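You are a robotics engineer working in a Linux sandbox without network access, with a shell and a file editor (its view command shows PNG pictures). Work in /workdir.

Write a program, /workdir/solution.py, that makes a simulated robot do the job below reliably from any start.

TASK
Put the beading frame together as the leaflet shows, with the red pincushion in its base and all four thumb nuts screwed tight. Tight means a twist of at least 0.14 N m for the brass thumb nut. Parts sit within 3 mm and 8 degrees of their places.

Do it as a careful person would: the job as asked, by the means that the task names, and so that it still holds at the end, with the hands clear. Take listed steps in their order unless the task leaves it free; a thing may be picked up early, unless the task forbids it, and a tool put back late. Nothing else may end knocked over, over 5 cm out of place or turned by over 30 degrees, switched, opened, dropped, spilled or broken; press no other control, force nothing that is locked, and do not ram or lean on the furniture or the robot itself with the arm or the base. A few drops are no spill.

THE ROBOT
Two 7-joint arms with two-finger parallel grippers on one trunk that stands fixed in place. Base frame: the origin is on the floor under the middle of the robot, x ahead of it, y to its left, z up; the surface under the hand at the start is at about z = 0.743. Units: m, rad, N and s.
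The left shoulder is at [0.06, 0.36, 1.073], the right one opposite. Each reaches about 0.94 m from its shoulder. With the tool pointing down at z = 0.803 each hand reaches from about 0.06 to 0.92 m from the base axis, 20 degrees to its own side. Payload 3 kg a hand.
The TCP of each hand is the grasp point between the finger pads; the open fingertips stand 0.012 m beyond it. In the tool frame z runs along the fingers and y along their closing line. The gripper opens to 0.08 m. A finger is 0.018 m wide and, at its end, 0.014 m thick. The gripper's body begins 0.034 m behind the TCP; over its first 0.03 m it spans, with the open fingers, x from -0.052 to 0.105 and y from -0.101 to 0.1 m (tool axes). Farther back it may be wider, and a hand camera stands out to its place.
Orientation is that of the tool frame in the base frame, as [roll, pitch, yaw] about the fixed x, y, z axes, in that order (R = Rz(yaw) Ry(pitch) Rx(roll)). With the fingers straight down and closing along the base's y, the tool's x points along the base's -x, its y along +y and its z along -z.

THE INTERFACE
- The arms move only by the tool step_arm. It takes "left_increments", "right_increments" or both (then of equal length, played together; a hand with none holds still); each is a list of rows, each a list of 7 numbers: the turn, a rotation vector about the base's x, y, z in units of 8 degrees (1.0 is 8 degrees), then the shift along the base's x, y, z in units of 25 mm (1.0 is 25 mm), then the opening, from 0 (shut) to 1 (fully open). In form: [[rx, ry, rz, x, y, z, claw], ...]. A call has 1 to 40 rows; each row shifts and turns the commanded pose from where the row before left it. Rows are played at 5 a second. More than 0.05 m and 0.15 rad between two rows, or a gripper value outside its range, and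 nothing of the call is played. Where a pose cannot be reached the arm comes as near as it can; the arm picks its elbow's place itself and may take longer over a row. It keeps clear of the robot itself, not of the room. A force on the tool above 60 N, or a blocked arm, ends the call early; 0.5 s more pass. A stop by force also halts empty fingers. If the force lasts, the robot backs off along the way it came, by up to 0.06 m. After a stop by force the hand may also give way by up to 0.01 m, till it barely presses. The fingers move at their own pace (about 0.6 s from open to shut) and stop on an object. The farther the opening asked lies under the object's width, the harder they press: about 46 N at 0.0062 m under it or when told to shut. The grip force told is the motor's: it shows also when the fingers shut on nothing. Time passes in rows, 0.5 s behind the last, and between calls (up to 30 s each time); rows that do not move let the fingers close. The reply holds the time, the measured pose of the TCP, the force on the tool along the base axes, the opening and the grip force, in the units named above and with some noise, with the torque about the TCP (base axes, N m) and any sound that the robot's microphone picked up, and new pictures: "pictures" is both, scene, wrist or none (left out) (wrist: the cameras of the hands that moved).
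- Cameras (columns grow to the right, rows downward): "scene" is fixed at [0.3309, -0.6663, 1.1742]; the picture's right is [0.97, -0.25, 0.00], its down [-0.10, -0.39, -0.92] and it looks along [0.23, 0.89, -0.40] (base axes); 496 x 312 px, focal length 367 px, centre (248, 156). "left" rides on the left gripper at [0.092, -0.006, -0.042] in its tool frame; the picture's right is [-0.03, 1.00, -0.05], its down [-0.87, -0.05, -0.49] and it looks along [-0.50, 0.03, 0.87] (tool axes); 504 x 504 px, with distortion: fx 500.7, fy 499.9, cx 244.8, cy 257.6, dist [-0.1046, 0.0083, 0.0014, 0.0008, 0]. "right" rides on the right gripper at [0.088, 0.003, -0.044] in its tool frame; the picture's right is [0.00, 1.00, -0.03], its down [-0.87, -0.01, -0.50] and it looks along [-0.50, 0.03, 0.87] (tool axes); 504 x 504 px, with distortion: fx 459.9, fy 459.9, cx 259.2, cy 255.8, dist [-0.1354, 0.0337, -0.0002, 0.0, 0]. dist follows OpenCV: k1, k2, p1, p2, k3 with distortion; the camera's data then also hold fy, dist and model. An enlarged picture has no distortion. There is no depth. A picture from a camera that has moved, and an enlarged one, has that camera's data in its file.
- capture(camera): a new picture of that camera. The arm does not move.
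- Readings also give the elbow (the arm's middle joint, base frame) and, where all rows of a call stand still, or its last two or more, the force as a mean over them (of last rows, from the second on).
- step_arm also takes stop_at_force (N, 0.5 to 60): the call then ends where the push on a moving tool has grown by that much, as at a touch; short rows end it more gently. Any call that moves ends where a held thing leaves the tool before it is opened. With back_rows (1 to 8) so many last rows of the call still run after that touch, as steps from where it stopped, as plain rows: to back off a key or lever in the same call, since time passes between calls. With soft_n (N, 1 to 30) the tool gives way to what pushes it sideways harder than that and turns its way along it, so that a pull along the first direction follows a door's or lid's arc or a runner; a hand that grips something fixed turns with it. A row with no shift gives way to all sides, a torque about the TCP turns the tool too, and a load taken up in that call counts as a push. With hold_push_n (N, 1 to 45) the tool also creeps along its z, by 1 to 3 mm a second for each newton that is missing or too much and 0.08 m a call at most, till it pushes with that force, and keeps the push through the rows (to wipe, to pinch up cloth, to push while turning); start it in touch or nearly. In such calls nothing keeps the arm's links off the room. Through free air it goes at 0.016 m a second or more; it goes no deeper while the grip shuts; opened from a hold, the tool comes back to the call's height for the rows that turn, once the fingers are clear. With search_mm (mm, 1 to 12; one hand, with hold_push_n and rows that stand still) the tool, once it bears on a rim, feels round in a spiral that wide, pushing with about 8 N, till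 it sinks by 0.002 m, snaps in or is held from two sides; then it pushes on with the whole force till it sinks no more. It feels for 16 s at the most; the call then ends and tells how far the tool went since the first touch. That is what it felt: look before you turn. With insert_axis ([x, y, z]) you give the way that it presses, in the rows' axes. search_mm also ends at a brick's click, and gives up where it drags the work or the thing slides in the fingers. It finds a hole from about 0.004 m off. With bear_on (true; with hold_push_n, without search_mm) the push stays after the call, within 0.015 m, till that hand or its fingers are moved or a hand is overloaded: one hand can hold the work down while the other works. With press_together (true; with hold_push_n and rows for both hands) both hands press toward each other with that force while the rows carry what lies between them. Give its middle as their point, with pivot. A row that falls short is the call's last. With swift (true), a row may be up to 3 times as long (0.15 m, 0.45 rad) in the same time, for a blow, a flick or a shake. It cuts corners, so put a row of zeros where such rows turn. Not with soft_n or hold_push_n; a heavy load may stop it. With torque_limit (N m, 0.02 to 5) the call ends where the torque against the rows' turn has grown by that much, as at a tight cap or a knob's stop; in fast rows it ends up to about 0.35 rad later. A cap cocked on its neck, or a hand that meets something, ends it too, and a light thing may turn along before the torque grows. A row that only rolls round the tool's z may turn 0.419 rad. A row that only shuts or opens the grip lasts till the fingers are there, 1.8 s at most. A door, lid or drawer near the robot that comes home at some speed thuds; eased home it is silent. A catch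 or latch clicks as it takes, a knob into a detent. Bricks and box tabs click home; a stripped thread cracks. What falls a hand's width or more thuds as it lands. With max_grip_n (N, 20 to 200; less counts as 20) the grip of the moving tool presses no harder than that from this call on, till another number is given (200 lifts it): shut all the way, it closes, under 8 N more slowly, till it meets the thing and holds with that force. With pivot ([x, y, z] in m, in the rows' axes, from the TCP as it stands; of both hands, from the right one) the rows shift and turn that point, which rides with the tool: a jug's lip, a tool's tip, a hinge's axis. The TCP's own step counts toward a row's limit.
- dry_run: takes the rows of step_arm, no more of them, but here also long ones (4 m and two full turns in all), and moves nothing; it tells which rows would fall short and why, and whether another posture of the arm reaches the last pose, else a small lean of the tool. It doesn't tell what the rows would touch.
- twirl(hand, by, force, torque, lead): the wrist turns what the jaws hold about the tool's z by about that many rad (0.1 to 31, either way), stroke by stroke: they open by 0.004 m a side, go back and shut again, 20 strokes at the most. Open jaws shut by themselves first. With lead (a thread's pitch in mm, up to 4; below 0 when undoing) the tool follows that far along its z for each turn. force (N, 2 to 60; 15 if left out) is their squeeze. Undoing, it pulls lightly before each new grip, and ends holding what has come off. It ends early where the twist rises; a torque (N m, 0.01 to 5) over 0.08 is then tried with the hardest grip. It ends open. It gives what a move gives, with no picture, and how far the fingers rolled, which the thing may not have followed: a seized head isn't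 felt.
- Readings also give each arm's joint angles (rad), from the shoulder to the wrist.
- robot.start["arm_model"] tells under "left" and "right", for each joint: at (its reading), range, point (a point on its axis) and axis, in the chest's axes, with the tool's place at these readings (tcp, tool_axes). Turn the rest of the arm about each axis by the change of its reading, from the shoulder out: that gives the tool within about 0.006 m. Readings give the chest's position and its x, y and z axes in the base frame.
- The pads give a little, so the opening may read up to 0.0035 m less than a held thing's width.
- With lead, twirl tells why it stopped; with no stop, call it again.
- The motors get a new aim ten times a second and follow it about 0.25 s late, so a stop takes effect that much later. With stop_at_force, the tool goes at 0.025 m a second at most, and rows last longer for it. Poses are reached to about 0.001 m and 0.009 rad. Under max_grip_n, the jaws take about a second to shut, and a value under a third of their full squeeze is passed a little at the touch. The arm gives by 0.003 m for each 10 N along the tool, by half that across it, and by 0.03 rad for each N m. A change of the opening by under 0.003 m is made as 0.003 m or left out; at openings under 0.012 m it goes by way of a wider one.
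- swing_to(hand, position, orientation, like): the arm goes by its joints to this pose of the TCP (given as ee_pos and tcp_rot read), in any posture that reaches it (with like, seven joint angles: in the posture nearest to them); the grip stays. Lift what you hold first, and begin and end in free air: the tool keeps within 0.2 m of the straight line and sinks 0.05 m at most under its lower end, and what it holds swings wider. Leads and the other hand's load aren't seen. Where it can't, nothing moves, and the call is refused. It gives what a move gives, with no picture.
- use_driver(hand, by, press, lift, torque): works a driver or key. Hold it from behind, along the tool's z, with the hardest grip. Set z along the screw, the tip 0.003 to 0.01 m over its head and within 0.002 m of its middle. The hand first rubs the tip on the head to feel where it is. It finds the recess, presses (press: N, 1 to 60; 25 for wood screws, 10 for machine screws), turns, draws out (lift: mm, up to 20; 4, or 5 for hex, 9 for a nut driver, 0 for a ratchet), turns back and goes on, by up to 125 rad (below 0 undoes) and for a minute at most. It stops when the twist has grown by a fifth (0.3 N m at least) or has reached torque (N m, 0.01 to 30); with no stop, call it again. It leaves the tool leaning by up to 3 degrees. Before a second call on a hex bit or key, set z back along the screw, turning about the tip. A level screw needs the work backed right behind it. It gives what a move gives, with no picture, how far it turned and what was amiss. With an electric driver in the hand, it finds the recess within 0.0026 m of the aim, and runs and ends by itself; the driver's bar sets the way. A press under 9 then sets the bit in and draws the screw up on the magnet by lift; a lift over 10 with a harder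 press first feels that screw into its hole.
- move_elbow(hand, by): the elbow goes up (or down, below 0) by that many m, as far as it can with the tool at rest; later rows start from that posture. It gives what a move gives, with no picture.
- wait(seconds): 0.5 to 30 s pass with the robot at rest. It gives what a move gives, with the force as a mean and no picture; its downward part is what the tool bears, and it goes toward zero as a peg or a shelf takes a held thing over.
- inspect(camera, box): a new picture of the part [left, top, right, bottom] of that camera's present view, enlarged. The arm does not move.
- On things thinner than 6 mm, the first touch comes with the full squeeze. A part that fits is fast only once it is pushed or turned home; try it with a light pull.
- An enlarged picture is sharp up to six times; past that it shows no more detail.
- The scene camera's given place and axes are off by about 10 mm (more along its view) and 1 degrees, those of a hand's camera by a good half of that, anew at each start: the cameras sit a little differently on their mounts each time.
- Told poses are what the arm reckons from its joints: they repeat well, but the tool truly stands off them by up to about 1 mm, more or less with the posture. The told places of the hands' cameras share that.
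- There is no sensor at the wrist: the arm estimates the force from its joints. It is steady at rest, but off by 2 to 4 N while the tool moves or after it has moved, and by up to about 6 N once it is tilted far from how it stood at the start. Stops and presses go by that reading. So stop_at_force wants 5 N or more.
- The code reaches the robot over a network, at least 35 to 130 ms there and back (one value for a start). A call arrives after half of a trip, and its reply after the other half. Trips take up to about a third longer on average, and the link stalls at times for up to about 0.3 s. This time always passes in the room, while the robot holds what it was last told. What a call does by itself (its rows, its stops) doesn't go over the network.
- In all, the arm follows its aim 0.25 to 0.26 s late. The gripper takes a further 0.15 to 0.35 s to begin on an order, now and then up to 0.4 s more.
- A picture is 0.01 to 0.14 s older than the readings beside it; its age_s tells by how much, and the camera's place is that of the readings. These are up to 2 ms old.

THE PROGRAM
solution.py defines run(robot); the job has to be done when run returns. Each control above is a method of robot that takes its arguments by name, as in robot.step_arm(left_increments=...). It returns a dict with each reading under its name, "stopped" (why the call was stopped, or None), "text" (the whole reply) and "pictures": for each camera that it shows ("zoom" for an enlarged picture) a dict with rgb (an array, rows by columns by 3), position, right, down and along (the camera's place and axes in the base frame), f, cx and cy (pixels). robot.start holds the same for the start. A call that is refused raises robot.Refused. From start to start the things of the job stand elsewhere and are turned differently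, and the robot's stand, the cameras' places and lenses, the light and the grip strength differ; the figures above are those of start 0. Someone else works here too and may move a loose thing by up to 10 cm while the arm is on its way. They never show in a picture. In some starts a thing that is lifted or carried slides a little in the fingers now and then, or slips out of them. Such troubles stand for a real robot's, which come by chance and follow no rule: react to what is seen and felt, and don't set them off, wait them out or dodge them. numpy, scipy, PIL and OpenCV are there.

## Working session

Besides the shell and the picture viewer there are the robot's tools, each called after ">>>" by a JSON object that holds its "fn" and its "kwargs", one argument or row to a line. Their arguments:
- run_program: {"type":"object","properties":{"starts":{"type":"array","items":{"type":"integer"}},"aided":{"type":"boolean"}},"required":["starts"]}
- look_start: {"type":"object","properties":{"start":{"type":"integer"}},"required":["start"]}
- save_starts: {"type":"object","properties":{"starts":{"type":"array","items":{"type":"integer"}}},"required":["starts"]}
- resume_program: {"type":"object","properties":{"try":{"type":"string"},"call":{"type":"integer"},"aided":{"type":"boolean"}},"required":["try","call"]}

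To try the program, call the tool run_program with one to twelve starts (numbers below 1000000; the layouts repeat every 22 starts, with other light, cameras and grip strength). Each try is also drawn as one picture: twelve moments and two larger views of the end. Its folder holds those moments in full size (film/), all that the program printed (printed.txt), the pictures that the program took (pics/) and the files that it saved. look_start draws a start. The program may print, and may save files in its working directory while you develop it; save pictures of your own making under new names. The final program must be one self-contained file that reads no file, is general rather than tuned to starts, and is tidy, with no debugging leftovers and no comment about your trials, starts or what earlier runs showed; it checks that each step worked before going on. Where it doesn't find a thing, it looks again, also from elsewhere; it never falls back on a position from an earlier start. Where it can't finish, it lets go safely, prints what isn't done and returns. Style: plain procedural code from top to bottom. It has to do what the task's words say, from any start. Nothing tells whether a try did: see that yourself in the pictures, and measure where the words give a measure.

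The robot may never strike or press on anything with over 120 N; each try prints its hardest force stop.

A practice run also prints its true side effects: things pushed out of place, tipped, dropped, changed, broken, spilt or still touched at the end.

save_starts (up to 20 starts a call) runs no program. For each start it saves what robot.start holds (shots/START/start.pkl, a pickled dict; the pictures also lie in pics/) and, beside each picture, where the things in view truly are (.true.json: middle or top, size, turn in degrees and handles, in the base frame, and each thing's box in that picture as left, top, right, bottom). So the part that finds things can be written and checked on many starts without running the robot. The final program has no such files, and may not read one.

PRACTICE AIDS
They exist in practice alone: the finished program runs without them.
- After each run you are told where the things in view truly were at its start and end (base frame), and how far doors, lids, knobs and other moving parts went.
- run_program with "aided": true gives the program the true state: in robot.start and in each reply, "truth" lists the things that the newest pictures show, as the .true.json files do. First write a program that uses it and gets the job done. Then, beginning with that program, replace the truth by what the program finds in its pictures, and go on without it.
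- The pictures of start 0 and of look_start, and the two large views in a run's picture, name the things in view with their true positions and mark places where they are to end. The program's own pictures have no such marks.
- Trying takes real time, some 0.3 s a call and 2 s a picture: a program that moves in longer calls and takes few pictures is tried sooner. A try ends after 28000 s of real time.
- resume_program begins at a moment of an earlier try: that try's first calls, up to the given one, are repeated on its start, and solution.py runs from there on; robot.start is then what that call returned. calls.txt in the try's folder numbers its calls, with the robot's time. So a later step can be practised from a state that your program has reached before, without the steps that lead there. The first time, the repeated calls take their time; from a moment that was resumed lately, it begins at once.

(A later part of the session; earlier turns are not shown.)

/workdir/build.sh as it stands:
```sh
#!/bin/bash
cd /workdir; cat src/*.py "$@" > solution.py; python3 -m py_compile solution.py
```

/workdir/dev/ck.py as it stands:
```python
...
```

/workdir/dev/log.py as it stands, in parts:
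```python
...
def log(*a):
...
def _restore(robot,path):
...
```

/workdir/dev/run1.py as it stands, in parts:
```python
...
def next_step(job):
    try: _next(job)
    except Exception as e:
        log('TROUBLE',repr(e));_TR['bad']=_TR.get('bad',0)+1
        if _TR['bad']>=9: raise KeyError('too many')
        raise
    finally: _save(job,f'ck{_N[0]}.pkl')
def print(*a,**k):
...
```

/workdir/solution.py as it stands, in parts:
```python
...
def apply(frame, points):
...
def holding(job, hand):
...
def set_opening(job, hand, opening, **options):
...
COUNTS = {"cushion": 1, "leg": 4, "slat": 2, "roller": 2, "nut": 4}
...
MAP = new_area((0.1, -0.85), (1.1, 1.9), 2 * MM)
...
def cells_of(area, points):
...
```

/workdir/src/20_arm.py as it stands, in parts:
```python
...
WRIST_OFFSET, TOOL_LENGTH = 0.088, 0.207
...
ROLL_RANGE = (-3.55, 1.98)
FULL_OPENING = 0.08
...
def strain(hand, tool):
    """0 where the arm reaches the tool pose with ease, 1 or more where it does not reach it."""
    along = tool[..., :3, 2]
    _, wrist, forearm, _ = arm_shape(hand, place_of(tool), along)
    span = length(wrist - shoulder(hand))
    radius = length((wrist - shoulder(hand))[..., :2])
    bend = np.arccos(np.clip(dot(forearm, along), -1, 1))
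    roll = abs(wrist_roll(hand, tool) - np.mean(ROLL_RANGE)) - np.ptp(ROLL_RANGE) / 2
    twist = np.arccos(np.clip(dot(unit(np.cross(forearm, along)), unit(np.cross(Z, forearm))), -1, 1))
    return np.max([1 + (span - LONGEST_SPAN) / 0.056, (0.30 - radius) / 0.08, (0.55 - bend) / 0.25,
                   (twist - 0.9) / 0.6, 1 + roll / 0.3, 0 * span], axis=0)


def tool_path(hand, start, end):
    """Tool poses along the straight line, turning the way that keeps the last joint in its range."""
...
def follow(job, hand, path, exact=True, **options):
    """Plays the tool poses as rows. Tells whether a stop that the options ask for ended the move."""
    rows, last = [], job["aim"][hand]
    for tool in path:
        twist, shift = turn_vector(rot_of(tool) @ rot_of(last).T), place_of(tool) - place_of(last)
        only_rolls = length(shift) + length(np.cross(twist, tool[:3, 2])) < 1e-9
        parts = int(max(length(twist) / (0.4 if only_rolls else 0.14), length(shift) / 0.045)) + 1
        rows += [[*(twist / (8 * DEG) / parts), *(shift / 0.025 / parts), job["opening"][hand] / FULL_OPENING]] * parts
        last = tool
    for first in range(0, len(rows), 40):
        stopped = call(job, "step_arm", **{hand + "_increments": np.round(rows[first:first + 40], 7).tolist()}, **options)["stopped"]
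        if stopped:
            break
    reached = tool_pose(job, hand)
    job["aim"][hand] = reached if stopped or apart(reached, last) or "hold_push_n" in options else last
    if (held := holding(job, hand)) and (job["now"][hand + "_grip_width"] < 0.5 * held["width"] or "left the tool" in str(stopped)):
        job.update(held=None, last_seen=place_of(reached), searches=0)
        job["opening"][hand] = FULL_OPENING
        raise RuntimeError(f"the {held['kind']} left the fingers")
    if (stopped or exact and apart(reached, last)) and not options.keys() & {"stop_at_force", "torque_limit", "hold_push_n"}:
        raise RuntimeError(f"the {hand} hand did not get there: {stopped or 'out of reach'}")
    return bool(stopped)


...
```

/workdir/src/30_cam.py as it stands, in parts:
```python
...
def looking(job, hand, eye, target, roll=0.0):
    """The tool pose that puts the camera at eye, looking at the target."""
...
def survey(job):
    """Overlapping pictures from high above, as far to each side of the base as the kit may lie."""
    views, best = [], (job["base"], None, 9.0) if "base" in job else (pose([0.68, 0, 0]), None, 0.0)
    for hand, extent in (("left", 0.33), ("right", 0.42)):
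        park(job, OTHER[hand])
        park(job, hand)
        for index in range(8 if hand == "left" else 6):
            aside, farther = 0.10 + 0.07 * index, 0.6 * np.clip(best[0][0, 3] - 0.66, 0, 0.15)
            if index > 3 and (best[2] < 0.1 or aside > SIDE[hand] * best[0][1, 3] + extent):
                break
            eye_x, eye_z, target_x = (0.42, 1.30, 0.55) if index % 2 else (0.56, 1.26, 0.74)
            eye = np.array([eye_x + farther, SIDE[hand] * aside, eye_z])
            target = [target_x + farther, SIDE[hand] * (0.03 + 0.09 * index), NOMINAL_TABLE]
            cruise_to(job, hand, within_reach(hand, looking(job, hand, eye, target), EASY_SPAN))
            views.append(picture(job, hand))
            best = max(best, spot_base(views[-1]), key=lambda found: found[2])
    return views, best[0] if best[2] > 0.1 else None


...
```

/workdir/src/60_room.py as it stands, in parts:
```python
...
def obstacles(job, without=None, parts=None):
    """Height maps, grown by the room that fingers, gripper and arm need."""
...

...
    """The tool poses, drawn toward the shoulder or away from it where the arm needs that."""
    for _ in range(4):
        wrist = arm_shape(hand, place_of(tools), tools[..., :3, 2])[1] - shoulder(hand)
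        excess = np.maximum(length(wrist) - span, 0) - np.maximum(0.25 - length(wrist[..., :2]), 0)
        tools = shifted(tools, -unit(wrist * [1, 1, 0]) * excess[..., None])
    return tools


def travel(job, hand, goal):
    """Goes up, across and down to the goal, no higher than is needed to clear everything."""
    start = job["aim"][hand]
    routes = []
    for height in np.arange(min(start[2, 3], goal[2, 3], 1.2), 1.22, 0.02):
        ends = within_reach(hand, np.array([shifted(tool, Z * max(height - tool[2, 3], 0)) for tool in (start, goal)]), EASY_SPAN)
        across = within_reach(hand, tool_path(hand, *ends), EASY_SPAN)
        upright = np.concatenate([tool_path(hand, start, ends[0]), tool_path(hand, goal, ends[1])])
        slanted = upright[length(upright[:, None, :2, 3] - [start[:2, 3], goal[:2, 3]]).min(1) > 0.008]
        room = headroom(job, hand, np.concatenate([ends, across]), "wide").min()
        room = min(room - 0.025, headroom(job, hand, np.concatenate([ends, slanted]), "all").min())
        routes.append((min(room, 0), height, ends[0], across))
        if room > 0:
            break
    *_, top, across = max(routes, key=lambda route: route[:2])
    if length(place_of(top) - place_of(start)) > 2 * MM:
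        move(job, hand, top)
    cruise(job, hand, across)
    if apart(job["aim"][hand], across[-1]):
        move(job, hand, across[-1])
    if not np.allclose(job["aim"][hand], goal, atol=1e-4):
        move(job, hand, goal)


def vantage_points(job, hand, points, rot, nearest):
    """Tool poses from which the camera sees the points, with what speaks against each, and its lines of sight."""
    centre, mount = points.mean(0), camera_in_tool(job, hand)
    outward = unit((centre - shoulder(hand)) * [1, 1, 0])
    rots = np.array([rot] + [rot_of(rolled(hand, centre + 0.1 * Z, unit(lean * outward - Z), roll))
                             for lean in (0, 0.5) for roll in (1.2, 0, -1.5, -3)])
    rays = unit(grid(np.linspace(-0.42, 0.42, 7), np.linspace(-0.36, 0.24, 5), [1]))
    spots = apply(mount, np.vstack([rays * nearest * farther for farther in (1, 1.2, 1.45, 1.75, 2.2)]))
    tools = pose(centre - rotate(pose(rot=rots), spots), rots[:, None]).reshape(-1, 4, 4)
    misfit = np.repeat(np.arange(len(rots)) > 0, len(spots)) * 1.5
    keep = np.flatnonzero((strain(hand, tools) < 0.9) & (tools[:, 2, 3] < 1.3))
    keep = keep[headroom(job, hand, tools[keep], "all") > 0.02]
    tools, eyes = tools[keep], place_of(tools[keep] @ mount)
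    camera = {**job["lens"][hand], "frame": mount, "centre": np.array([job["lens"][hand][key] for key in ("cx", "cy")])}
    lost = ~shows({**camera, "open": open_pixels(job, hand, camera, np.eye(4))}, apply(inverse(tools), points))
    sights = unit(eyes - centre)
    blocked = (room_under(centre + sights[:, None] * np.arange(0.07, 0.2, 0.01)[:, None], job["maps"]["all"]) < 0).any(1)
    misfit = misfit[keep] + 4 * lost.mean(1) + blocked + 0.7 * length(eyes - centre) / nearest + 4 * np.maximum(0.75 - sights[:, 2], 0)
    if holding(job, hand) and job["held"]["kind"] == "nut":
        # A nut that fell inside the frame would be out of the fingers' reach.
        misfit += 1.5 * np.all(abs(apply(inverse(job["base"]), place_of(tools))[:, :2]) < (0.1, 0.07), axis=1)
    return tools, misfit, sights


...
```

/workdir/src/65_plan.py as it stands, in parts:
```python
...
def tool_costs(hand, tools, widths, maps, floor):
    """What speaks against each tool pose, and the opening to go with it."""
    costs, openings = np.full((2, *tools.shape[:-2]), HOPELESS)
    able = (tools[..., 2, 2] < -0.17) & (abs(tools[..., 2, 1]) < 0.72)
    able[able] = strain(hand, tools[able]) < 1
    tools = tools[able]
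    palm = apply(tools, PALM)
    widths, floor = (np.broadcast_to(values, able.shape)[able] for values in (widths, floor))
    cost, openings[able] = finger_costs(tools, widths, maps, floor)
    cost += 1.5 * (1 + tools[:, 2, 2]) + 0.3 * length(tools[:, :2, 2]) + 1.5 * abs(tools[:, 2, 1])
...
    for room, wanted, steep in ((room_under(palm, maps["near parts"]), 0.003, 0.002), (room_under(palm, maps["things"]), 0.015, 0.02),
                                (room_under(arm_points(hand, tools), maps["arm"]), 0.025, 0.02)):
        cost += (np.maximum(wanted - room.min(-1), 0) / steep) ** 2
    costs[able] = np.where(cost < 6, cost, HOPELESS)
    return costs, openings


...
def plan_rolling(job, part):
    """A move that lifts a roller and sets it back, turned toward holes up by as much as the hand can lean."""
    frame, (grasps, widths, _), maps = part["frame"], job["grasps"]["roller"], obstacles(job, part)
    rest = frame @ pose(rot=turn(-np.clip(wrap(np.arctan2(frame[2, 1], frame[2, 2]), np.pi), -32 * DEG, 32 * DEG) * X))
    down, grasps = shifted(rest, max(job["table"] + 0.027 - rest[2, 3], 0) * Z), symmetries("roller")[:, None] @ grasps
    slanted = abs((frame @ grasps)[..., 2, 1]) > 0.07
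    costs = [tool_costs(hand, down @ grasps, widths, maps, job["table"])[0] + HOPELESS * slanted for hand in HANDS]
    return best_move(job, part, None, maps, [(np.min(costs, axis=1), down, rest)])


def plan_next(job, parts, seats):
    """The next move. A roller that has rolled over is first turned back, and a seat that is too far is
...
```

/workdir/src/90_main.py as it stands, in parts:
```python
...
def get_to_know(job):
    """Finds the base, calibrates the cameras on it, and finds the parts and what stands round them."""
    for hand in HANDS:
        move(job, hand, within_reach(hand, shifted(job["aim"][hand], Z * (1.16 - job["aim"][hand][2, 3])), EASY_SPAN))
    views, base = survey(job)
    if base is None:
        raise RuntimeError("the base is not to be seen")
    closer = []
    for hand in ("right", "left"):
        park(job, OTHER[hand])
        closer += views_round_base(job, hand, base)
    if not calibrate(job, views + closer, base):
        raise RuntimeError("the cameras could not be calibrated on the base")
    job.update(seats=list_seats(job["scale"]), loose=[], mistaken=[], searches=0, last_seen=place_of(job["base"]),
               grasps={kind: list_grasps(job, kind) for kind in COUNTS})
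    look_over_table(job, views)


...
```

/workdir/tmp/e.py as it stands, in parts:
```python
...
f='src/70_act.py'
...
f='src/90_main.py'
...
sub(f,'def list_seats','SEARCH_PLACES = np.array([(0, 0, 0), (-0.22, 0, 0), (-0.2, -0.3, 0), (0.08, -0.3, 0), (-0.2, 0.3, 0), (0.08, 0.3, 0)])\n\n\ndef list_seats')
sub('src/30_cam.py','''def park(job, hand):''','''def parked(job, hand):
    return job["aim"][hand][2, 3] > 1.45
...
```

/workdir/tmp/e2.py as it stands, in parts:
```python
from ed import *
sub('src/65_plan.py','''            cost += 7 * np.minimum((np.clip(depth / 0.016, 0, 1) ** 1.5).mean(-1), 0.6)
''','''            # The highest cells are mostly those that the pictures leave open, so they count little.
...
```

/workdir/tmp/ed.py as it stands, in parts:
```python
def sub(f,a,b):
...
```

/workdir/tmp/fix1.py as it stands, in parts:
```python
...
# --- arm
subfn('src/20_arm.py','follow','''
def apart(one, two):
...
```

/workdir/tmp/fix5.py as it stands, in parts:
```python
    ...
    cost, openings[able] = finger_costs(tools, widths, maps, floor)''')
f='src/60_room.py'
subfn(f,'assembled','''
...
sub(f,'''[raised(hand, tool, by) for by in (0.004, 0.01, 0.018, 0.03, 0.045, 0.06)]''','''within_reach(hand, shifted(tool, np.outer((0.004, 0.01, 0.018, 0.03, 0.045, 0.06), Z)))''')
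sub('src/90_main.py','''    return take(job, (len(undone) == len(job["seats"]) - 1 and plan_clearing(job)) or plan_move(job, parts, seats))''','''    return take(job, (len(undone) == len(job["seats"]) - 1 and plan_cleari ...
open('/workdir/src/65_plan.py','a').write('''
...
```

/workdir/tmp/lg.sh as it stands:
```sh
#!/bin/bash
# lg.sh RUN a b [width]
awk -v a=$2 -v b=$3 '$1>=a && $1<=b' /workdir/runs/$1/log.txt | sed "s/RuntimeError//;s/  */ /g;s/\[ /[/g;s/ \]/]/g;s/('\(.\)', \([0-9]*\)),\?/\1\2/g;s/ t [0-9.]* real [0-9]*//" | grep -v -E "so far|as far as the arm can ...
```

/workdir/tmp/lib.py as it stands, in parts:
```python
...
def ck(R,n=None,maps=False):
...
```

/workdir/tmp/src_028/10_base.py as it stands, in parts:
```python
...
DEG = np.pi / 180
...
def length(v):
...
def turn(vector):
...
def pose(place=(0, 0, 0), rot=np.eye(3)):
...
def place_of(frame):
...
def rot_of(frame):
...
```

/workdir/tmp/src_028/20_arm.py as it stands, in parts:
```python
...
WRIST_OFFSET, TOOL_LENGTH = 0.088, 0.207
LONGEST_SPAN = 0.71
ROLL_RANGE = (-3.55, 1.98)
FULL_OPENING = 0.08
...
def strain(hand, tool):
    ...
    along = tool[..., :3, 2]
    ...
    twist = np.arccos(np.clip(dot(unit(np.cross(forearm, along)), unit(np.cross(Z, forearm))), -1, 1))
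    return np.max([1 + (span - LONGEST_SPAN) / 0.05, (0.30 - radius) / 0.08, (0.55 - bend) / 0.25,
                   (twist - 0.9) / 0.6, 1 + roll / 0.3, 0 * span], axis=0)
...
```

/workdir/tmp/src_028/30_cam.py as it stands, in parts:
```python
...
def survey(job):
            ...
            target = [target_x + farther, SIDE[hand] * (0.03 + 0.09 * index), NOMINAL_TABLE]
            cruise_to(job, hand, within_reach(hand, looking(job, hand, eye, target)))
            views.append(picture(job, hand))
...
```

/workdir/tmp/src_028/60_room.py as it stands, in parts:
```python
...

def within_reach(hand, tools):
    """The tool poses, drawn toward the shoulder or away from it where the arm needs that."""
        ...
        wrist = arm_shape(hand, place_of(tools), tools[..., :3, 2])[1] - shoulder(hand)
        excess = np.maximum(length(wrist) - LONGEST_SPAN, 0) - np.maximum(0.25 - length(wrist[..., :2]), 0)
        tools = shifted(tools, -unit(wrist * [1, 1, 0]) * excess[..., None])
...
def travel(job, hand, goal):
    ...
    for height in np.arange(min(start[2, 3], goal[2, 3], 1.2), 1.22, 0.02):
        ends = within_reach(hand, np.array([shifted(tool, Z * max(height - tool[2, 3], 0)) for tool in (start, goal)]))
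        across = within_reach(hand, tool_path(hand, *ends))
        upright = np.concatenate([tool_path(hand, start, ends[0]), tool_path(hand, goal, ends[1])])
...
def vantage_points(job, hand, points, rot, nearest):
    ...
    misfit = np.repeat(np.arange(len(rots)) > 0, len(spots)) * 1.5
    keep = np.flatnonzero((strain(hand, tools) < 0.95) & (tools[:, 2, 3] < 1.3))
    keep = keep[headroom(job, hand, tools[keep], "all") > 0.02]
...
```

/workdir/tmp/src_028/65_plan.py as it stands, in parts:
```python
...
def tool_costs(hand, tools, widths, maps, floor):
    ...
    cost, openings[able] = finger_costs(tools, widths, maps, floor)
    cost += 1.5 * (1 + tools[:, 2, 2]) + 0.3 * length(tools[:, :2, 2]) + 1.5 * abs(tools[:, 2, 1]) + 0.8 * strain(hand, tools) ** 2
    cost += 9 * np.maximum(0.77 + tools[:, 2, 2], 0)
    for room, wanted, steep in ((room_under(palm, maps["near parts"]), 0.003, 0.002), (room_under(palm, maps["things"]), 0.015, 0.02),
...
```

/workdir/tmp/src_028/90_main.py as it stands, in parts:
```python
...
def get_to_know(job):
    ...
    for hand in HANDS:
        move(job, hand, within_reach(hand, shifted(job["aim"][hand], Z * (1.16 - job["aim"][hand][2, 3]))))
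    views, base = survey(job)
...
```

```bash
cd /workdir/tmp && cat > e4.py <<'E'
from ed import *
sub('src/20_arm.py','LONGEST_SPAN = 0.71\n','LONGEST_SPAN, EASY_SPAN = 0.716, 0.71\n')
sub('src/20_arm.py','(span - LONGEST_SPAN) / 0.05,','(span - LONGEST_SPAN) / 0.056,')
sub('src/60_room.py','def within_reach(hand, tools):','def within_reach(hand, tools, span=LONGEST_SPAN):')
sub('src/60_room.py','length(wrist) - LONGEST_SPAN, 0)','length(wrist) - span, 0)')
sub('src/60_room.py','for tool in (start, goal)]))','for tool in (start, goal)]), EASY_SPAN)')
sub('src/60_room.py','tool_path(hand, *ends))','tool_path(hand, *ends), EASY_SPAN)')
sub('src/60_room.py','strain(hand, tools) < 0.95','strain(hand, tools) < 0.9')
sub('src/30_cam.py','looking(job, hand, eye, target)))','looking(job, hand, eye, target), EASY_SPAN))')
sub('src/90_main.py','Z * (1.16 - job["aim"][hand][2, 3]))))','Z * (1.16 - job["aim"][hand][2, 3])), EASY_SPAN))')
sub('src/65_plan.py','''1.5 * abs(tools[:, 2, 1]) + 0.8 * strain(hand, tools) ** 2
    cost += 9 * np.maximum(0.77 + tools[:, 2, 2], 0)''','''1.5 * abs(tools[:, 2, 1])
    cost += 9 * np.maximum(0.77 + tools[:, 2, 2], 0) + np.interp(strain(hand, tools), (0.2, 0.6, 0.9, 1), (0, 0.3, 0.75, 1.5))''')
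E
python3 e4.py; cd ..; cat > dev/cont.py <<'E'

def new_job(robot):
    s=_os.getcwd().split('start')[-1]
    job=_restore(robot,'/workdir/runs/%s_start%s/ck%d.pkl'%(_CK[s][0],s,_CK[s][1]))
    for p in job['loose']: p['failed']=[]
    return job
_left=left_to_do
def left_to_do(job):
    l=_left(job);return l if len(l)>_CK[_os.getcwd().split('start')[-1]][2] else []
E
echo "_CK={'17':('029',575,4),'19':('029',782,2)}" > dev/ck.py; ./build.sh dev/log.py dev/run1.py dev/ck.py dev/cont.py; cd tmp; cat > q9.py <<'E'
from lib import *
job=ck('029_start17',575,True);p=[p for p in job['loose'] if p['kind']=='roller'][0];seats=[s for s in job['seats'] if s['kind']=='roller' and not s['filled']]
F=p['frame']
for f in(F,F@pose(rot=turn(45*DEG*X)),F@pose(rot=turn(-45*DEG*X)),pose((.5,-.1,job['table']+.0105),rot_of(F))):
    p['frame']=f;job['maps']=obstacles(job);t=time.time();P=plan_next(job,[p],seats);print('%.1f'%P['cost'],P['hand'],P['tool'][:3,2],[(place_of(f),round(np.arccos(f[2,2])/DEG)) for f in (f,*P['stopover'])],'%.0fs'%(time.time()-t))
E
python3 q9.py
```

```text
3.7 left [-0.002  0.003 -1.   ] [(array([0.718, 0.355, 0.778]), 90), (array([0.718, 0.355, 0.778]), 58), (array([0.718, 0.355, 0.778]), 58)] 1s
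4.0 left [ 0.128 -0.015 -0.992] [(array([0.718, 0.355, 0.778]), 135), (array([0.718, 0.355, 0.778]), 167), (array([0.718, 0.355, 0.778]), 167)] 0s
3.7 left [-0.002  0.003 -1.   ] [(array([0.718, 0.355, 0.778]), 45), (array([0.718, 0.355, 0.778]), 13), (array([0.718, 0.355, 0.778]), 13)] 1s
2.1 left [-0.002  0.003 -1.   ] [(array([ 0.5  , -0.1  ,  0.759]), 90), (array([ 0.5  , -0.1  ,  0.776]), 58), (array([ 0.5  , -0.1  ,  0.759]), 58)] 1s
```

```bash
cd /workdir && sed -i 's/max(job\["table"\] + 0.027 - rest\[2, 3\], 0) \* Z/max(job["table"] + 0.026 - rest[2, 3], 0.003) * Z/' src/65_plan.py && grep -n "0.026 - rest" src/65_plan.py && ./build.sh dev/log.py dev/run1.py dev/ck.py dev/cont.py
```

```text
192:    down, grasps = shifted(rest, max(job["table"] + 0.026 - rest[2, 3], 0.003) * Z), symmetries("roller")[:, None] @ grasps
```

>>> {"fn": "resume_program", "kwargs": {
  "try": "029_start17",
  "call": 575,
  "aided": true
}}

```text
start 17: the program ran to its end; ended at 1063 s after 197 calls; force stops 0; side effects: none; picture: runs/031_start17/film.png
truly, at the start (base frame, m): 
truly, at the end (base frame, m): red pincushion middle [0.722, 0.058, 0.782], turned -137.0 degrees; frame leg middle [0.636, -0.009, 0.809], turned -18.0 degrees; frame leg middle [0.753, -0.047, 0.809], turned -18.0 degrees; frame leg middle [0.809, 0.124, 0.809], turned 162.0 degrees; frame leg middle [0.691, 0.162, 0.809], turned 162.0 degrees; side slat middle [0.751, 0.143, 0.835], turned -108.0 degrees; taped roller middle [0.663, 0.076, 0.846], turned 72.0 degrees; side slat middle [0.696, -0.028, 0.835], turned -108.0 degrees; taped roller middle [0.781, 0.039, 0.846], turned -108.0 degrees; brass thumb nut middle [0.717, -0.359, 0.756], turned -5.0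 degrees; brass thumb nut middle [0.682, -0.26, 0.756], turned -119.0 degrees; brass thumb nut middle [0.784, -0.265, 0.756], turned -178.0 degrees; brass thumb nut middle [0.507, -0.119, 0.756], turned -90.0 degrees
The frame is together and its four nuts are tight.
```

```bash
cd /workdir && tmp/lg.sh 031_start17 0 9999 150
```

```text
591 examine roller [0.1 -0. 0.] tilt 91 0.57
591 TAKE roller left [718.5 355.2 781.2] cost 3.2 tilt 1 open 35 stopover
607 hold [-0. 0. -0.7] [0.4 0. 0.] 0.66 w 0.0203
616 hold [0. 0. -0.] [-0.1 -0. 0.] 0.68 w 0.0203
640 examine roller [0.3 -1.9 1.] tilt 119 0.62
640 TAKE roller left [718.8 353.4 782.1] cost 3.9 tilt 1 open 35 stopover
651 hold [-0. -0.2 -0.4] [-0.1 0. -0.1] 0.69 w 0.0203
657 hold [-0. 0.1 0.1] [0.7 0. 0.] 0.72 w 0.0203
680 examine roller [-1.2 -3.5 1.1] tilt 151 0.69
680 TAKE roller left [717.3 352.1 782.2] cost 1.4 tilt 6 open 35 stopover
691 hold [-0. 0.1 0.4] [0.1 -0. 0.1] 0.77 w 0.0203
697 hold [-0. -0.1 0.] [-0.1 0. -0.] 0.68 w 0.0203
718 examine roller [0.6 -0.2 0.4] tilt 180 0.72
718 TAKE roller left [719. 355.1 781.5] cost 0.3 tilt 0 open 35 
734 hold [0. -0.4 0.1] [-0.2 -0. -0.1] 0.77 w 0.0203
751 seat [663.7 76.5 845.7] [0.5 0.2 0.] [-0. 0. -0.1] 0.52 0.60 tilt 0
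755 hold [0. 0.1 0.1] [0.1 -0. 0.] 0.81 w 0.0203
758 lower [0.9 -0.3 -0.6] [-0. 0. 0.3]
766 sits [-0.3 -0.4 -0.1] [0.1 0.3 0.1] 0.67
772 The frame is together and its four nuts are tight.
772 peak MB 210 cpu 11
```

>>> {"fn": "resume_program", "kwargs": {
  "try": "029_start19",
  "call": 782,
  "aided": true
}}

```text
start 19: the program ran to its end; ended at 1411 s after 159 calls; force stops 0; side effects: none; picture: runs/032_start19/film.png
truly, at the start (base frame, m): red pincushion middle [0.609, 0.058, 0.772], turned -71.0 degrees; frame leg middle [0.837, -0.164, 0.805], turned -22.0 degrees; frame leg middle [0.828, -0.218, 0.805], turned -113.0 degrees; frame leg middle [0.783, -0.155, 0.805], turned -18.0 degrees; frame leg middle [0.774, -0.209, 0.805], turned 84.0 degrees; side slat middle [0.678, 0.268, 0.775], turned 25.0 degrees; taped roller middle [0.765, 0.311, 0.781], turned 130.0 degrees; side slat middle [0.737, 0.271, 0.775], turned 38.0 degrees; taped roller middle [0.792, 0.341, 0.781], turned -47.0 degrees; brass thumb nut middle [0.734, -0.365, 0.756], turned 51.0 degrees; brass thumb nut middle [0.602, -0.268, 0.756], turned -34.0 degrees; brass thumb nut middle [0.647, -0.388, 0.756], turned 106.0 degrees; brass thumb nut middle [0.753, -0.312, 0.756], turned 149.0 degrees; purple flower trim middle [0.582, -0.453, 0.77], turned -71.0 degrees; nut board middle [0.671, -0.32, 0.754], turned -103.0 degrees; pink flower trim middle [0.646, -0.473, 0.77], turned -34.0 degrees
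truly, at the end (base frame, m): red pincushion middle [0.761, 0.018, 0.783], turned 7.0 degrees; frame leg middle [0.813, -0.082, 0.811], turned -7.0 degrees; frame leg middle [0.708, 0.117, 0.811], turned -100.0 degrees; frame leg middle [0.687, -0.068, 0.811], turned -10.0 degrees; frame leg middle [0.835, 0.102, 0.811], turned -6.0 degrees; side slat middle [0.771, 0.11, 0.838], turned -97.0 degrees; taped roller middle [0.824, 0.01, 0.849], turned -97.0 degrees; side slat middle [0.749, -0.074, 0.838], turned -97.0 degrees; taped roller middle [0.698, 0.025, 0.849], turned -97.0 degrees; brass thumb nut middle [0.708, 0.117, 0.862], turned 163.0 degrees; brass thumb nut middle [0.602, -0.268, 0.756], turned -34.0 degrees; brass thumb nut middle [0.647, -0.388, 0.756], turned 106.0 degrees; brass thumb nut middle [0.687, -0.068, 0.862], turned -10.0 degrees
The frame is together and its four nuts are tight.
```

```bash
cd /workdir && cp -r src tmp/src_032 && tmp/lg.sh 032_start19 0 9999 110 | head -4; for f in $(grep -l "left the tool" runs/*/detail.txt); do echo "== $f"; grep -B60 "left the tool" $f | grep -E "TAKE" | tail -1 | cut -c1-70; grep -v "^##" $f | grep -B2 "left the tool" | sed -E "s/_increments//; s/ F .*//; s/  */ /g" | cut -c1-100; done
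```

```text
792 examine nut [0.3 -0.2 0.1] tilt 0 0.66
792 TAKE nut right [735. -366.4 765.9] cost 1.4 tilt 15 open 39 
803 hold [0.1 0.1 0.3] [-0. 0. -0.] 0.73 w 0.024
810 seat [708.6 116.7 861.9] [0.6 -0.3 0.5] [0. 0. 0.] 0.61 0.70 tilt 15
== runs/013_start5/detail.txt
## TAKE cushion left [ 348.1 -281.3  782.2] cost 4.5 tilt 67 open 56 
111 198.3 step_ l {'left': 1, 'max_grip_n': 20} [ 348. -280.7 782. ]
112 200.2 step_ l {'left': 6} [ 347.9 -280.9 842.5]
115 203.9 step_ l {'left': 7} [ 348.2 -281.3 1081.8]
== runs/021_start10/detail.txt
 settled False [ 0.6 0. -0.6] [ 0.2 -0.3 0.2]
857 1274.3 step_ l {'left': 1, 'max_grip_n': 200} [719.1 233.5 859.3]
858 1275.7 step_ l {'left': 32, 'torque_limit': 0.45} [719.7 234.2 859.3]
== runs/022_start10/detail.txt
## TAKE nut right [ 643.9 -329.1  750.3] cost 0.5 tilt 8 open 39 
722 1053.6 step_ r {'right': 6} [ 643.6 -328.7 810.7]
725 1057.3 step_ r {'right': 7} [ 643.7 -329.2 1030.4]
726 1059.8 step_ r {'right': 20} [ 638.1 -144.6 1030.7]
== runs/022_start7/detail.txt
## TAKE leg left [540.1   9.8 807. ] cost 0.9 tilt 8 open 33 
301 478.8 step_ l {'left': 6} [539.2 9.6 866.7]
304 481.5 step_ l {'left': 2} [539.5 9.9 926.1]
305 482.9 step_ l {'left': 27} [570.3 26.1 926.4]
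== runs/026_start13/detail.txt
## TAKE leg right [ 636.  -138.6  808.5] cost 0.6 tilt 0 open 33 
366 558.7 step_ r {'right': 1} [ 643. -110.5 856.9]
369 563.1 step_ r {'right': 11} [ 405.5 91.5 1060.7]
372 566.8 step_ r {'right': 33} [ 473. 45.3 1081.9]
== runs/029_start7/detail.txt
## TAKE leg left [542.6  11.5 803.1] cost 2.0 tilt 30 open 33 
266 425.6 step_ l {'left': 6} [542.8 12.1 863.2]
269 428.2 step_ l {'left': 1} [542. 12. 883.1]
270 429.4 step_ l {'left': 28} [573.6 16.4 883.5]
```

```bash
cd /workdir && cat > dev/drop.py <<'E'

_rng=np.random.default_rng(int(_os.getcwd().split('start')[-1]))
_DROPS={k:int(_rng.integers(COUNTS[k])) for k in _rng.choice(list(COUNTS),3,replace=False,p=[.12,.24,.2,.2,.24])}
_cruise=cruise
def cruise(job,hand,path):
    held=holding(job,hand)
    if held and held['kind'] in _DROPS and sum(s['filled'] for s in job['seats'] if s['kind']==held['kind'])>=_DROPS[held['kind']]:
        pts=apply(path@held['frame'],job['shapes'][held['kind']]['points'][::5])
        top=job['maps']['wide'][cells_of(MAP,pts)].max(-1)-job['table']
        ok=np.flatnonzero(top<(.045 if held['kind'] in('slat','roller') else .022))
        if len(ok):
            k=_rng.choice(ok);del _DROPS[held['kind']];_cruise(job,hand,path[:k+1]);log('DROP',held['kind'],place_of(path[k])*1e3)
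            set_opening(job,hand,held['width']+.012);set_opening(job,hand,0.)
    _cruise(job,hand,path)
E
sed -i "s/_TR\['bad'\]>=9/_TR['bad']>=13/" dev/run1.py; ./build.sh dev/log.py dev/run1.py dev/drop.py; python3 -c "import ast;ast.parse(open('solution.py').read())"
```

```text
(no output)
```

>>> {"fn": "run_program", "kwargs": {
  "starts": [110,112,113,115,116,119,127,129],
  "aided": true
}}

```text
start 110: the program ran to its end; ended at 2209 s after 1358 calls; force stops 0; side effects: the hand isn't clear of frame slat; frame nut was dropped, not set down; picture: runs/033_start110/film.png
truly, at the start (base frame, m): red pincushion middle [0.76, -0.07, 0.766], turned 88.0 degrees; frame leg middle [0.702, -0.054, 0.796], turned 71.0 degrees; frame leg middle [0.685, -0.103, 0.796], turned 157.0 degrees; frame leg middle [0.652, -0.037, 0.796], turned 174.0 degrees; frame leg middle [0.635, -0.086, 0.796], turned 71.0 degrees; side slat middle [0.535, 0.36, 0.767], turned 92.0 degrees; taped roller middle [0.552, 0.452, 0.772], turned -174.0 degrees; side slat middle [0.551, 0.411, 0.767], turned 95.0 degrees; taped roller middle [0.544, 0.505, 0.772], turned 4.0 degrees; brass thumb nut middle [0.48, 0.132, 0.75], turned -179.0 degrees; brass thumb nut middle [0.535, -0.239, 0.75], turned 47.0 degrees; brass thumb nut middle [0.478, -0.137, 0.75], turned -8.0 degrees; brass thumb nut middle [0.706, -0.192, 0.759], turned 176.0 degrees; beading frame base middle [0.624, 0.155, 0.755], turned -106.0 degrees; bar board middle [0.549, 0.433, 0.753], turned -86.0 degrees; nut board middle [0.655, -0.215, 0.748], turned -93.0 degrees
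truly, at the end (base frame, m):

start 112: the program ran to its end; ended at 2520 s after 1447 calls; force stops 0; side effects: none; picture: runs/033_start112/film.png
truly, at the start (base frame, m): red pincushion middle [0.514, -0.284, 0.757], turned 91.0 degrees; frame leg middle [0.697, -0.159, 0.79], turned 87.0 degrees; frame leg middle [0.695, -0.215, 0.79], turned -107.0 degrees; frame leg middle [0.642, -0.157, 0.79], turned -93.0 degrees; frame leg middle [0.639, -0.213, 0.79], turned -97.0 degrees; side slat middle [0.568, 0.21, 0.757], turned 111.0 degrees; taped roller middle [0.56, 0.315, 0.763], turned -163.0 degrees; side slat middle [0.555, 0.266, 0.757], turned 113.0 degrees; taped roller middle [0.546, 0.362, 0.763], turned 17.0 degrees; brass thumb nut middle [0.492, -0.082, 0.74], turned 163.0 degrees; brass thumb nut middle [0.671, -0.418, 0.74], turned 166.0 degrees; brass thumb nut middle [0.626, -0.354, 0.75], turned 2.0 degrees; brass thumb nut middle [0.758, -0.231, 0.74], turned 142.0 degrees; nut board middle [0.623, -0.312, 0.738], turned -101.0 degrees; leg block middle [0.632, -0.184, 0.743], turned -93.0 degrees; pink flower trim middle [0.591, -0.513, 0.752], turned -20.0 degrees
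truly, at the end (base frame, m): red pincushion middle [0.683, 0.012, 0.768], turned 107.0 degrees; frame leg middle [0.617, -0.08, 0.796], turned 85.0 degrees; frame leg middle [0.75, 0.106, 0.796], turned 177.0 degrees; frame leg middle [0.62, 0.108, 0.796], turned -3.0 degrees; frame leg middle [0.746, -0.083, 0.796], turned -92.0 degrees; side slat middle [0.681, -0.081, 0.823], turned -92.0 degrees; taped roller middle [0.619, 0.015, 0.834], turned 89.0 degrees; side slat middle [0.685, 0.107, 0.823], turned 88.0 degrees; taped roller middle [0.747, 0.011, 0.834], turned 89.0 degrees; brass thumb nut middle [0.75, 0.106, 0.848], turned 150.0 degrees; brass thumb nut middle [0.617, -0.08, 0.848], turned 28.0 degrees; brass thumb nut middle [0.62, 0.108, 0.848], turned 44.0 degrees; brass thumb nut middle [0.393, 0.2, 0.746], turned -135.0 degrees; bar board middle [0.571, 0.286, 0.743], turned -73.0 degrees

start 113: the program ran to its end; ended at 2399 s after 1452 calls; force stops 0; side effects: none; picture: runs/033_start113/film.png
truly, at the start (base frame, m): red pincushion middle [0.507, 0.005, 0.763], turned 114.0 degrees; frame leg middle [0.811, -0.155, 0.795], turned 86.0 degrees; frame leg middle [0.807, -0.21, 0.795], turned 171.0 degrees; frame leg middle [0.756, -0.151, 0.795], turned -179.0 degrees; frame leg middle [0.752, -0.206, 0.795], turned -5.0 degrees; side slat middle [0.733, 0.264, 0.764], turned 86.0 degrees; taped roller middle [0.777, 0.37, 0.77], turned 172.0 degrees; side slat middle [0.771, 0.307, 0.764], turned 77.0 degrees; taped roller middle [0.779, 0.414, 0.77], turned -12.0 degrees; brass thumb nut middle [0.761, -0.291, 0.746], turned 22.0 degrees; brass thumb nut middle [0.809, -0.259, 0.746], turned 157.0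 degrees; brass thumb nut middle [0.526, -0.156, 0.746], turned -149.0 degrees; brass thumb nut middle [0.642, -0.298, 0.756], turned -22.0 degrees; nut board middle [0.594, -0.299, 0.744], turned -86.0 degrees; beading frame base middle [0.676, 0.071, 0.752], turned -55.0 degrees; spray bottle middle [0.499, 0.448, 0.874], turned -137.0 degrees
truly, at the end (base frame, m): red pincushion middle [0.676, 0.071, 0.774], turned 127.0 degrees; frame leg middle [0.678, -0.042, 0.801], turned 32.0 degrees; frame leg middle [0.675, 0.184, 0.801], turned -147.0 degrees; frame leg middle [0.57, 0.111, 0.801], turned -148.0 degrees; side slat middle [0.622, 0.147, 0.829], turned 125.0 degrees; taped roller middle [0.624, 0.035, 0.84], turned -55.0 degrees; side slat middle [0.73, -0.005, 0.829], turned -56.0 degrees; taped roller middle [0.729, 0.107, 0.84], turned -55.0 degrees; brass thumb nut middle [0.678, -0.042, 0.853], turned 97.0 degrees; brass thumb nut middle [0.57, 0.111, 0.853], turned 113.0 degrees; brass thumb nut middle [0.675, 0.184, 0.853], turned -16.0 degrees; brass thumb nut middle [0.782, 0.031, 0.853], turned -98.0 degrees
The frame is together and its four nuts are tight.

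start 115: the program ran to its end; ended at 2193 s after 1346 calls; force stops 0; side effects: none; picture: runs/033_start115/film.png
truly, at the start (base frame, m): red pincushion middle [0.348, -0.283, 0.771], turned -64.0 degrees; frame leg middle [0.712, -0.149, 0.803], turned 153.0 degrees; frame leg middle [0.696, -0.201, 0.803], turned -20.0 degrees; frame leg middle [0.66, -0.133, 0.803], turned 73.0 degrees; frame leg middle [0.644, -0.185, 0.803], turned 156.0 degrees; side slat middle [0.68, 0.293, 0.773], turned 59.0 degrees; taped roller middle [0.728, 0.387, 0.779], turned 154.0 degrees; side slat middle [0.72, 0.337, 0.773], turned 55.0 degrees; taped roller middle [0.75, 0.431, 0.779], turned -26.0 degrees; brass thumb nut middle [0.502, -0.073, 0.754], turned 72.0 degrees; brass thumb nut middle [0.673, -0.302, 0.754], turned -100.0 degrees; brass thumb nut middle [0.526, -0.304, 0.764], turned 172.0 degrees; brass thumb nut middle [0.478, -0.212, 0.754], turned -108.0 degrees; glue bottle middle [0.477, 0.357, 0.835], turned -172.0 degrees; beading frame base middle [0.629, 0.088, 0.76], turned -147.0 degrees; nut board middle [0.568, -0.308, 0.752], turned -100.0 degrees
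truly, at the end (base frame, m): red pincushion middle [0.628, 0.088, 0.782], turned -61.0 degrees; frame leg middle [0.741, 0.084, 0.809], turned -60.0 degrees; frame leg middle [0.584, -0.015, 0.809], turned -60.0 degrees; frame leg middle [0.516, 0.092, 0.809], turned 119.0 degrees; side slat middle [0.55, 0.038, 0.836], turned 32.0 degrees; taped roller middle [0.663, 0.034, 0.847], turned -148.0 degrees; side slat middle [0.708, 0.138, 0.836], turned 33.0 degrees; taped roller middle [0.595, 0.142, 0.847], turned 32.0 degrees; brass thumb nut middle [0.741, 0.084, 0.86], turned 110.0 degrees; brass thumb nut middle [0.584, -0.015, 0.86], turned -58.0 degrees
The frame is together and its four nuts are tight.

start 116: the program ran to its end; ended at 1600 s after 812 calls; force stops 0; side effects: none; picture: runs/033_start116/film.png
truly, at the start (base frame, m): red pincushion middle [0.839, -0.294, 0.758], turned -132.0 degrees; frame leg middle [0.737, -0.12, 0.79], turned 99.0 degrees; frame leg middle [0.746, -0.175, 0.79], turned -90.0 degrees; frame leg middle [0.682, -0.129, 0.79], turned 99.0 degrees; frame leg middle [0.691, -0.184, 0.79], turned 99.0 degrees; side slat middle [0.619, 0.226, 0.76], turned -71.0 degrees; taped roller middle [0.603, 0.323, 0.766], turned 16.0 degrees; side slat middle [0.587, 0.263, 0.76], turned 117.0 degrees; taped roller middle [0.571, 0.364, 0.766], turned 19.0 degrees; brass thumb nut middle [0.55, -0.104, 0.741], turned -55.0 degrees; brass thumb nut middle [0.746, -0.325, 0.746], turned 88.0 degrees; brass thumb nut middle [0.786, -0.371, 0.741], turned 40.0 degrees; brass thumb nut middle [0.601, -0.251, 0.741], turned 115.0 degrees; nut board middle [0.678, -0.335, 0.739], turned -90.0 degrees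; beading frame base middle [0.663, 0.056, 0.747], turned -82.0 degrees; purple flower trim middle [0.642, -0.449, 0.754], turned -51.0 degrees
truly, at the end (base frame, m): red pincushion middle [0.668, 0.053, 0.768], turned -128.0 degrees; frame leg middle [0.79, -0.07, 0.744], turned 102.0 degrees; frame leg middle [0.741, -0.033, 0.796], turned -82.0 degrees; frame leg middle [0.722, 0.154, 0.796], turned 96.0 degrees; frame leg middle [0.593, 0.141, 0.796], turned 96.0 degrees; side slat middle [0.619, 0.226, 0.76], turned -71.0 degrees; taped roller middle [0.603, 0.323, 0.766], turned 16.0 degrees; side slat middle [0.587, 0.263, 0.76], turned 117.0 degrees; taped roller middle [0.571, 0.364, 0.766], turned 19.0 degrees; brass thumb nut middle [0.55, -0.104, 0.741], turned -55.0 degrees; brass thumb nut middle [0.746, -0.325, 0.746], turned 88.0 degrees; brass thumb nut middle [0.601, -0.251, 0.741], turned 115.0 degrees; leg block middle [0.678, -0.158, 0.744], turned -81.0 degrees; beading frame base middle [0.667, 0.054, 0.747], turned -84.0 degrees; nut board middle [0.678, -0.335, 0.739], turned -90.0 degrees; leaflet middle [0.958, 0.134, 0.869], turned -83.0 degrees

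start 119: the program ran to its end; ended at 2141 s after 1360 calls; force stops 0; side effects: none; picture: runs/033_start119/film.png
truly, at the start (base frame, m): red pincushion middle [0.871, 0.199, 0.77], turned 5.0 degrees; frame leg middle [0.687, 0.154, 0.801], turned 33.0 degrees; frame leg middle [0.715, 0.109, 0.801], turned 40.0 degrees; frame leg middle [0.641, 0.126, 0.801], turned 19.0 degrees; frame leg middle [0.67, 0.081, 0.801], turned 122.0 degrees; side slat middle [0.522, 0.506, 0.771], turned -84.0 degrees; taped roller middle [0.518, 0.591, 0.777], turned -173.0 degrees; side slat middle [0.529, 0.548, 0.771], turned 100.0 degrees; taped roller middle [0.527, 0.643, 0.777], turned -173.0 degrees; brass thumb nut middle [0.607, -0.024, 0.753], turned 109.0 degrees; brass thumb nut middle [0.712, -0.064, 0.763], turned -126.0 degrees; brass thumb nut middle [0.615, -0.102, 0.753], turned -152.0 degrees; brass thumb nut middle [0.801, -0.037, 0.753], turned -147.0 degrees; bar board middle [0.521, 0.567, 0.757], turned -83.0 degrees; beading frame base middle [0.669, 0.345, 0.759], turned -65.0 degrees; leg block middle [0.648, 0.099, 0.756], turned -58.0 degrees
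truly, at the end (base frame, m): red pincushion middle [0.669, 0.346, 0.78], turned -101.0 degrees; frame leg middle [0.687, 0.454, 0.807], turned 22.0 degrees; frame leg middle [0.575, 0.401, 0.807], turned 113.0 degrees; side slat middle [0.707, 0.263, 0.833], turned -65.0 degrees; taped roller middle [0.725, 0.371, 0.844], turned 115.0 degrees; side slat middle [0.631, 0.427, 0.833], turned 115.0 degrees; taped roller middle [0.613, 0.319, 0.844], turned 115.0 degrees; brass thumb nut middle [0.575, 0.401, 0.857], turned -51.0 degrees; brass thumb nut middle [0.763, 0.289, 0.857], turned -21.0 degrees; brass thumb nut middle [0.651, 0.237, 0.857], turned 132.0 degrees
solution.py:2116: RuntimeWarning: invalid value encountered in arccos
  _wrap('best_move',lambda p,*a:_TR.pop('st',0) and log('TAKE',p['part']['kind'],p['hand'],place_of(p['tool'])*1e3,'cost %.1f tilt %.0f open %.0f'%(p['cost'],np.arccos(min(1,-p['tool'][2,2]))/DEG,p['opening']*1e3),'stopover' if p['stopover'] else ''))
The frame is together and its four nuts are tight.

start 127: the program ran to its end; ended at 1567 s after 826 calls; force stops 0; side effects: none; picture: runs/033_start127/film.png
truly, at the start (base frame, m): 
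truly, at the end (base frame, m): red pincushion middle [0.722, 0.057, 0.782], turned -146.0 degrees; frame leg middle [0.69, 0.162, 0.809], turned -18.0 degrees; frame leg middle [0.753, -0.048, 0.809], turned -18.0 degrees; frame leg middle [0.808, 0.124, 0.809], turned 162.0 degrees; frame leg middle [0.636, -0.087, 0.771], turned 92.0 degrees; side slat middle [0.698, 0.249, 0.773], turned 85.0 degrees; taped roller middle [0.72, 0.365, 0.779], turned 171.0 degrees; side slat middle [0.705, 0.3, 0.773], turned 94.0 degrees; taped roller middle [0.719, 0.402, 0.779], turned -8.0 degrees; brass thumb nut middle [0.717, -0.36, 0.756], turned -5.0 degrees; brass thumb nut middle [0.682, -0.261, 0.756], turned -119.0 degrees; brass thumb nut middle [0.784, -0.265, 0.756], turned -178.0 degrees; brass thumb nut middle [0.507, -0.12, 0.756], turned -90.0 degrees; purple flower trim middle [0.56, -0.428, 0.771], turned -62.0 degrees; pink flower trim middle [0.549, -0.497, 0.771], turned -99.0 degrees; pink flower trim middle [0.627, -0.439, 0.771], turned -25.0 degrees

start 129: the program ran to its end; ended at 2592 s after 1570 calls; force stops 0; side effects: none; picture: runs/033_start129/film.png
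truly, at the start (base frame, m): red pincushion middle [0.609, 0.058, 0.772], turned -71.0 degrees; frame leg middle [0.837, -0.164, 0.805], turned -22.0 degrees; frame leg middle [0.828, -0.218, 0.805], turned -113.0 degrees; frame leg middle [0.783, -0.155, 0.805], turned -18.0 degrees; frame leg middle [0.774, -0.209, 0.805], turned 84.0 degrees; side slat middle [0.678, 0.268, 0.775], turned 25.0 degrees; taped roller middle [0.765, 0.311, 0.781], turned 130.0 degrees; side slat middle [0.737, 0.271, 0.775], turned 38.0 degrees; taped roller middle [0.792, 0.341, 0.781], turned -47.0 degrees; brass thumb nut middle [0.734, -0.365, 0.756], turned 51.0 degrees; brass thumb nut middle [0.602, -0.268, 0.756], turned -34.0 degrees; brass thumb nut middle [0.647, -0.388, 0.756], turned 106.0 degrees; brass thumb nut middle [0.753, -0.312, 0.756], turned 149.0 degrees; bar board middle [0.74, 0.293, 0.759], turned -137.0 degrees; nut board middle [0.671, -0.32, 0.754], turned -103.0 degrees; beading frame base middle [0.761, 0.018, 0.762], turned -96.0 degrees
truly, at the end (base frame, m): red pincushion middle [0.757, 0.019, 0.783], turned -123.0 degrees; frame leg middle [0.807, -0.082, 0.811], turned -7.0 degrees; frame leg middle [0.706, 0.119, 0.811], turned -100.0 degrees; frame leg middle [0.681, -0.065, 0.811], turned -8.0 degrees; frame leg middle [0.832, 0.102, 0.811], turned -100.0 degrees; side slat middle [0.745, -0.073, 0.838], turned 82.0 degrees; taped roller middle [0.82, 0.01, 0.849], turned 82.0 degrees; side slat middle [0.769, 0.111, 0.838], turned 82.0 degrees; taped roller middle [0.694, 0.028, 0.849], turned -98.0 degrees; brass thumb nut middle [0.832, 0.102, 0.862], turned 111.0 degrees; brass thumb nut middle [0.706, 0.119, 0.862], turned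 142.0 degrees; brass thumb nut middle [0.807, -0.082, 0.866], turned 135.0 degrees; brass thumb nut middle [0.681, -0.065, 0.862], turned -18.0 degrees; beading frame base middle [0.757, 0.019, 0.762], turned -98.0 degrees; bar board middle [0.735, 0.294, 0.759], turned -134.0 degrees; spray bottle middle [0.549, 0.493, 0.884], turned -161.0 degrees
```

```bash
cd /workdir && for s in 110 112 113 115 116 119 127 129; do echo "== $s"; tmp/lg.sh 033_start$s 0 9999 100 | grep -E "DROP|TROUBLE|!|Error" | grep -v "left the fingers" | sed "s/TROUBLE ('//;s/')//;s/the //g" | cut -c1-75| tr '\n' ';'; echo; done
```

```text
== 110
465 DROP slat [556.9 363.8 856.1];466 ! heard: thud;545 ! left tool went since first touch: [-0.0027, -0.0044, 0.0002];546 slat did not go home;582 ! left tool went since first touch: [0.0045, -0.0035, -0.0029];583 slat did not go home;599 ! left tool went since first touch: [-0.0017, -0.0053, -0.0007];600 slat did not go home;689 DROP roller [578.6 406.1 854.3];1183 DROP nut [641.5 -10.7 891.7];1184 ! heard: thud;1222 something kept fingers from nut;1246 something kept fingers from nut;1269 something kept fingers from nut;1291 something kept fingers from nut;1312 something kept fingers from nut;1336 something kept fingers from nut;1358 something kept fingers from nut;
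== 112
130 DROP cushion [523.4 -268.9 909.8];131 ! heard: thud;230 nut is not where it was seen;314 DROP leg [644. -151. 946.9];315 ! heard: thud;690 ! stopped in row 5 (left hand): held thing left tool; commanded pose is;981 DROP nut [730.4 -183.5 860.4];1365 something kept fingers from nut;1388 something kept fingers from nut;1425 ! right hand out of reach, approached as far as arm can: row 34 (row 3;1427 right hand did not get there: out of reach;1431 right hand did not get there: out of reach;1435 right hand did not get there: out of reach;1439 right hand did not get there: out of reach;1443 right hand did not get there: out of reach;1447 right hand did not get there: out of reach;
== 113
145 DROP cushion [525.7 16. 838.2];393 DROP leg [715.9 -97.3 967.];394 ! heard: thud;595 DROP roller [723.7 249.7 1029.];596 ! heard: thud;687 something kept fingers from roller;704 something kept fingers from roller;1106 nut is not where it was seen;
== 115
158 ! left tool went since first touch: [0.004, -0.0033, -0.0157];158 ! stopped in row 4 (left hand): it sank and bears again, or is held fro;396 DROP slat [696.5 287.6 864.3];523 DROP roller [615.6 265. 964.6];524 ! heard: thud;673 roller is not where it was seen;749 DROP nut [521.3 -111.3 890.7];750 ! heard: thud;
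== 116
197 DROP leg [755.4 -94.9 865.8];250 ! right tool went since first touch: [0.0038, -0.0009, -0.0057];250 ! stopped in row 4 (right hand): it sank and bears again, or is held fr;251 leg did not go home;298 ! right tool went since first touch: [0.0018, -0.0062, 0.0001];464 leg cannot be brought to its place;500 leg cannot be brought to its place;534 leg cannot be brought to its place;570 leg cannot be brought to its place;605 leg cannot be brought to its place;641 leg cannot be brought to its place;675 leg cannot be brought to its place;709 leg cannot be brought to its place;744 leg cannot be brought to its place;778 leg cannot be brought to its place;812 leg cannot be brought to its place;
== 119
554 DROP roller [512.4 569.2 903.];555 ! heard: thud;774 DROP nut [603.5 7.7 826.9];930 nut lies otherwise than it seemed;1099 nut cannot be brought there as it is held;1141 nut is not where it was seen;1152 nut lies otherwise than it seemed;
== 127
134 DROP cushion [524.1 -184.2 849.3];220 ! left tool went since first touch: [-0.0022, -0.0063, -0.0146];220 ! stopped in row 4 (left hand): it sank and bears again, or is held fro;408 DROP leg [635.8 -99.4 866.6];449 leg is not where it was seen;475 leg is not where it was seen;494 ! stopped in row 6 (right hand): held thing left tool; commanded pose i;530 leg is not where it was seen;598 leg is not where it was seen;623 leg is not where it was seen;647 leg is not where it was seen;694 leg is not where it was seen;736 leg is not where it was seen;795 leg is not where it was seen;826 leg is not where it was seen;
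== 129
467 something kept fingers from slat;487 DROP slat [693. 219.5 870.3];488 ! heard: thud;589 something kept fingers from roller;723 ! stopped in row 6 (right hand): held thing left tool; commanded pose i;746 nut lies otherwise than it seemed;900 DROP nut [610.1 -233.9 907.4];901 ! heard: thud;927 nut lies otherwise than it seemed;937 nut lies otherwise than it seemed;1169 nut has moved;1196 something kept fingers from nut;1258 nut is not to be seen on its stud;1264 nut does not sit in its place;1570 nut is not where it was seen;
```

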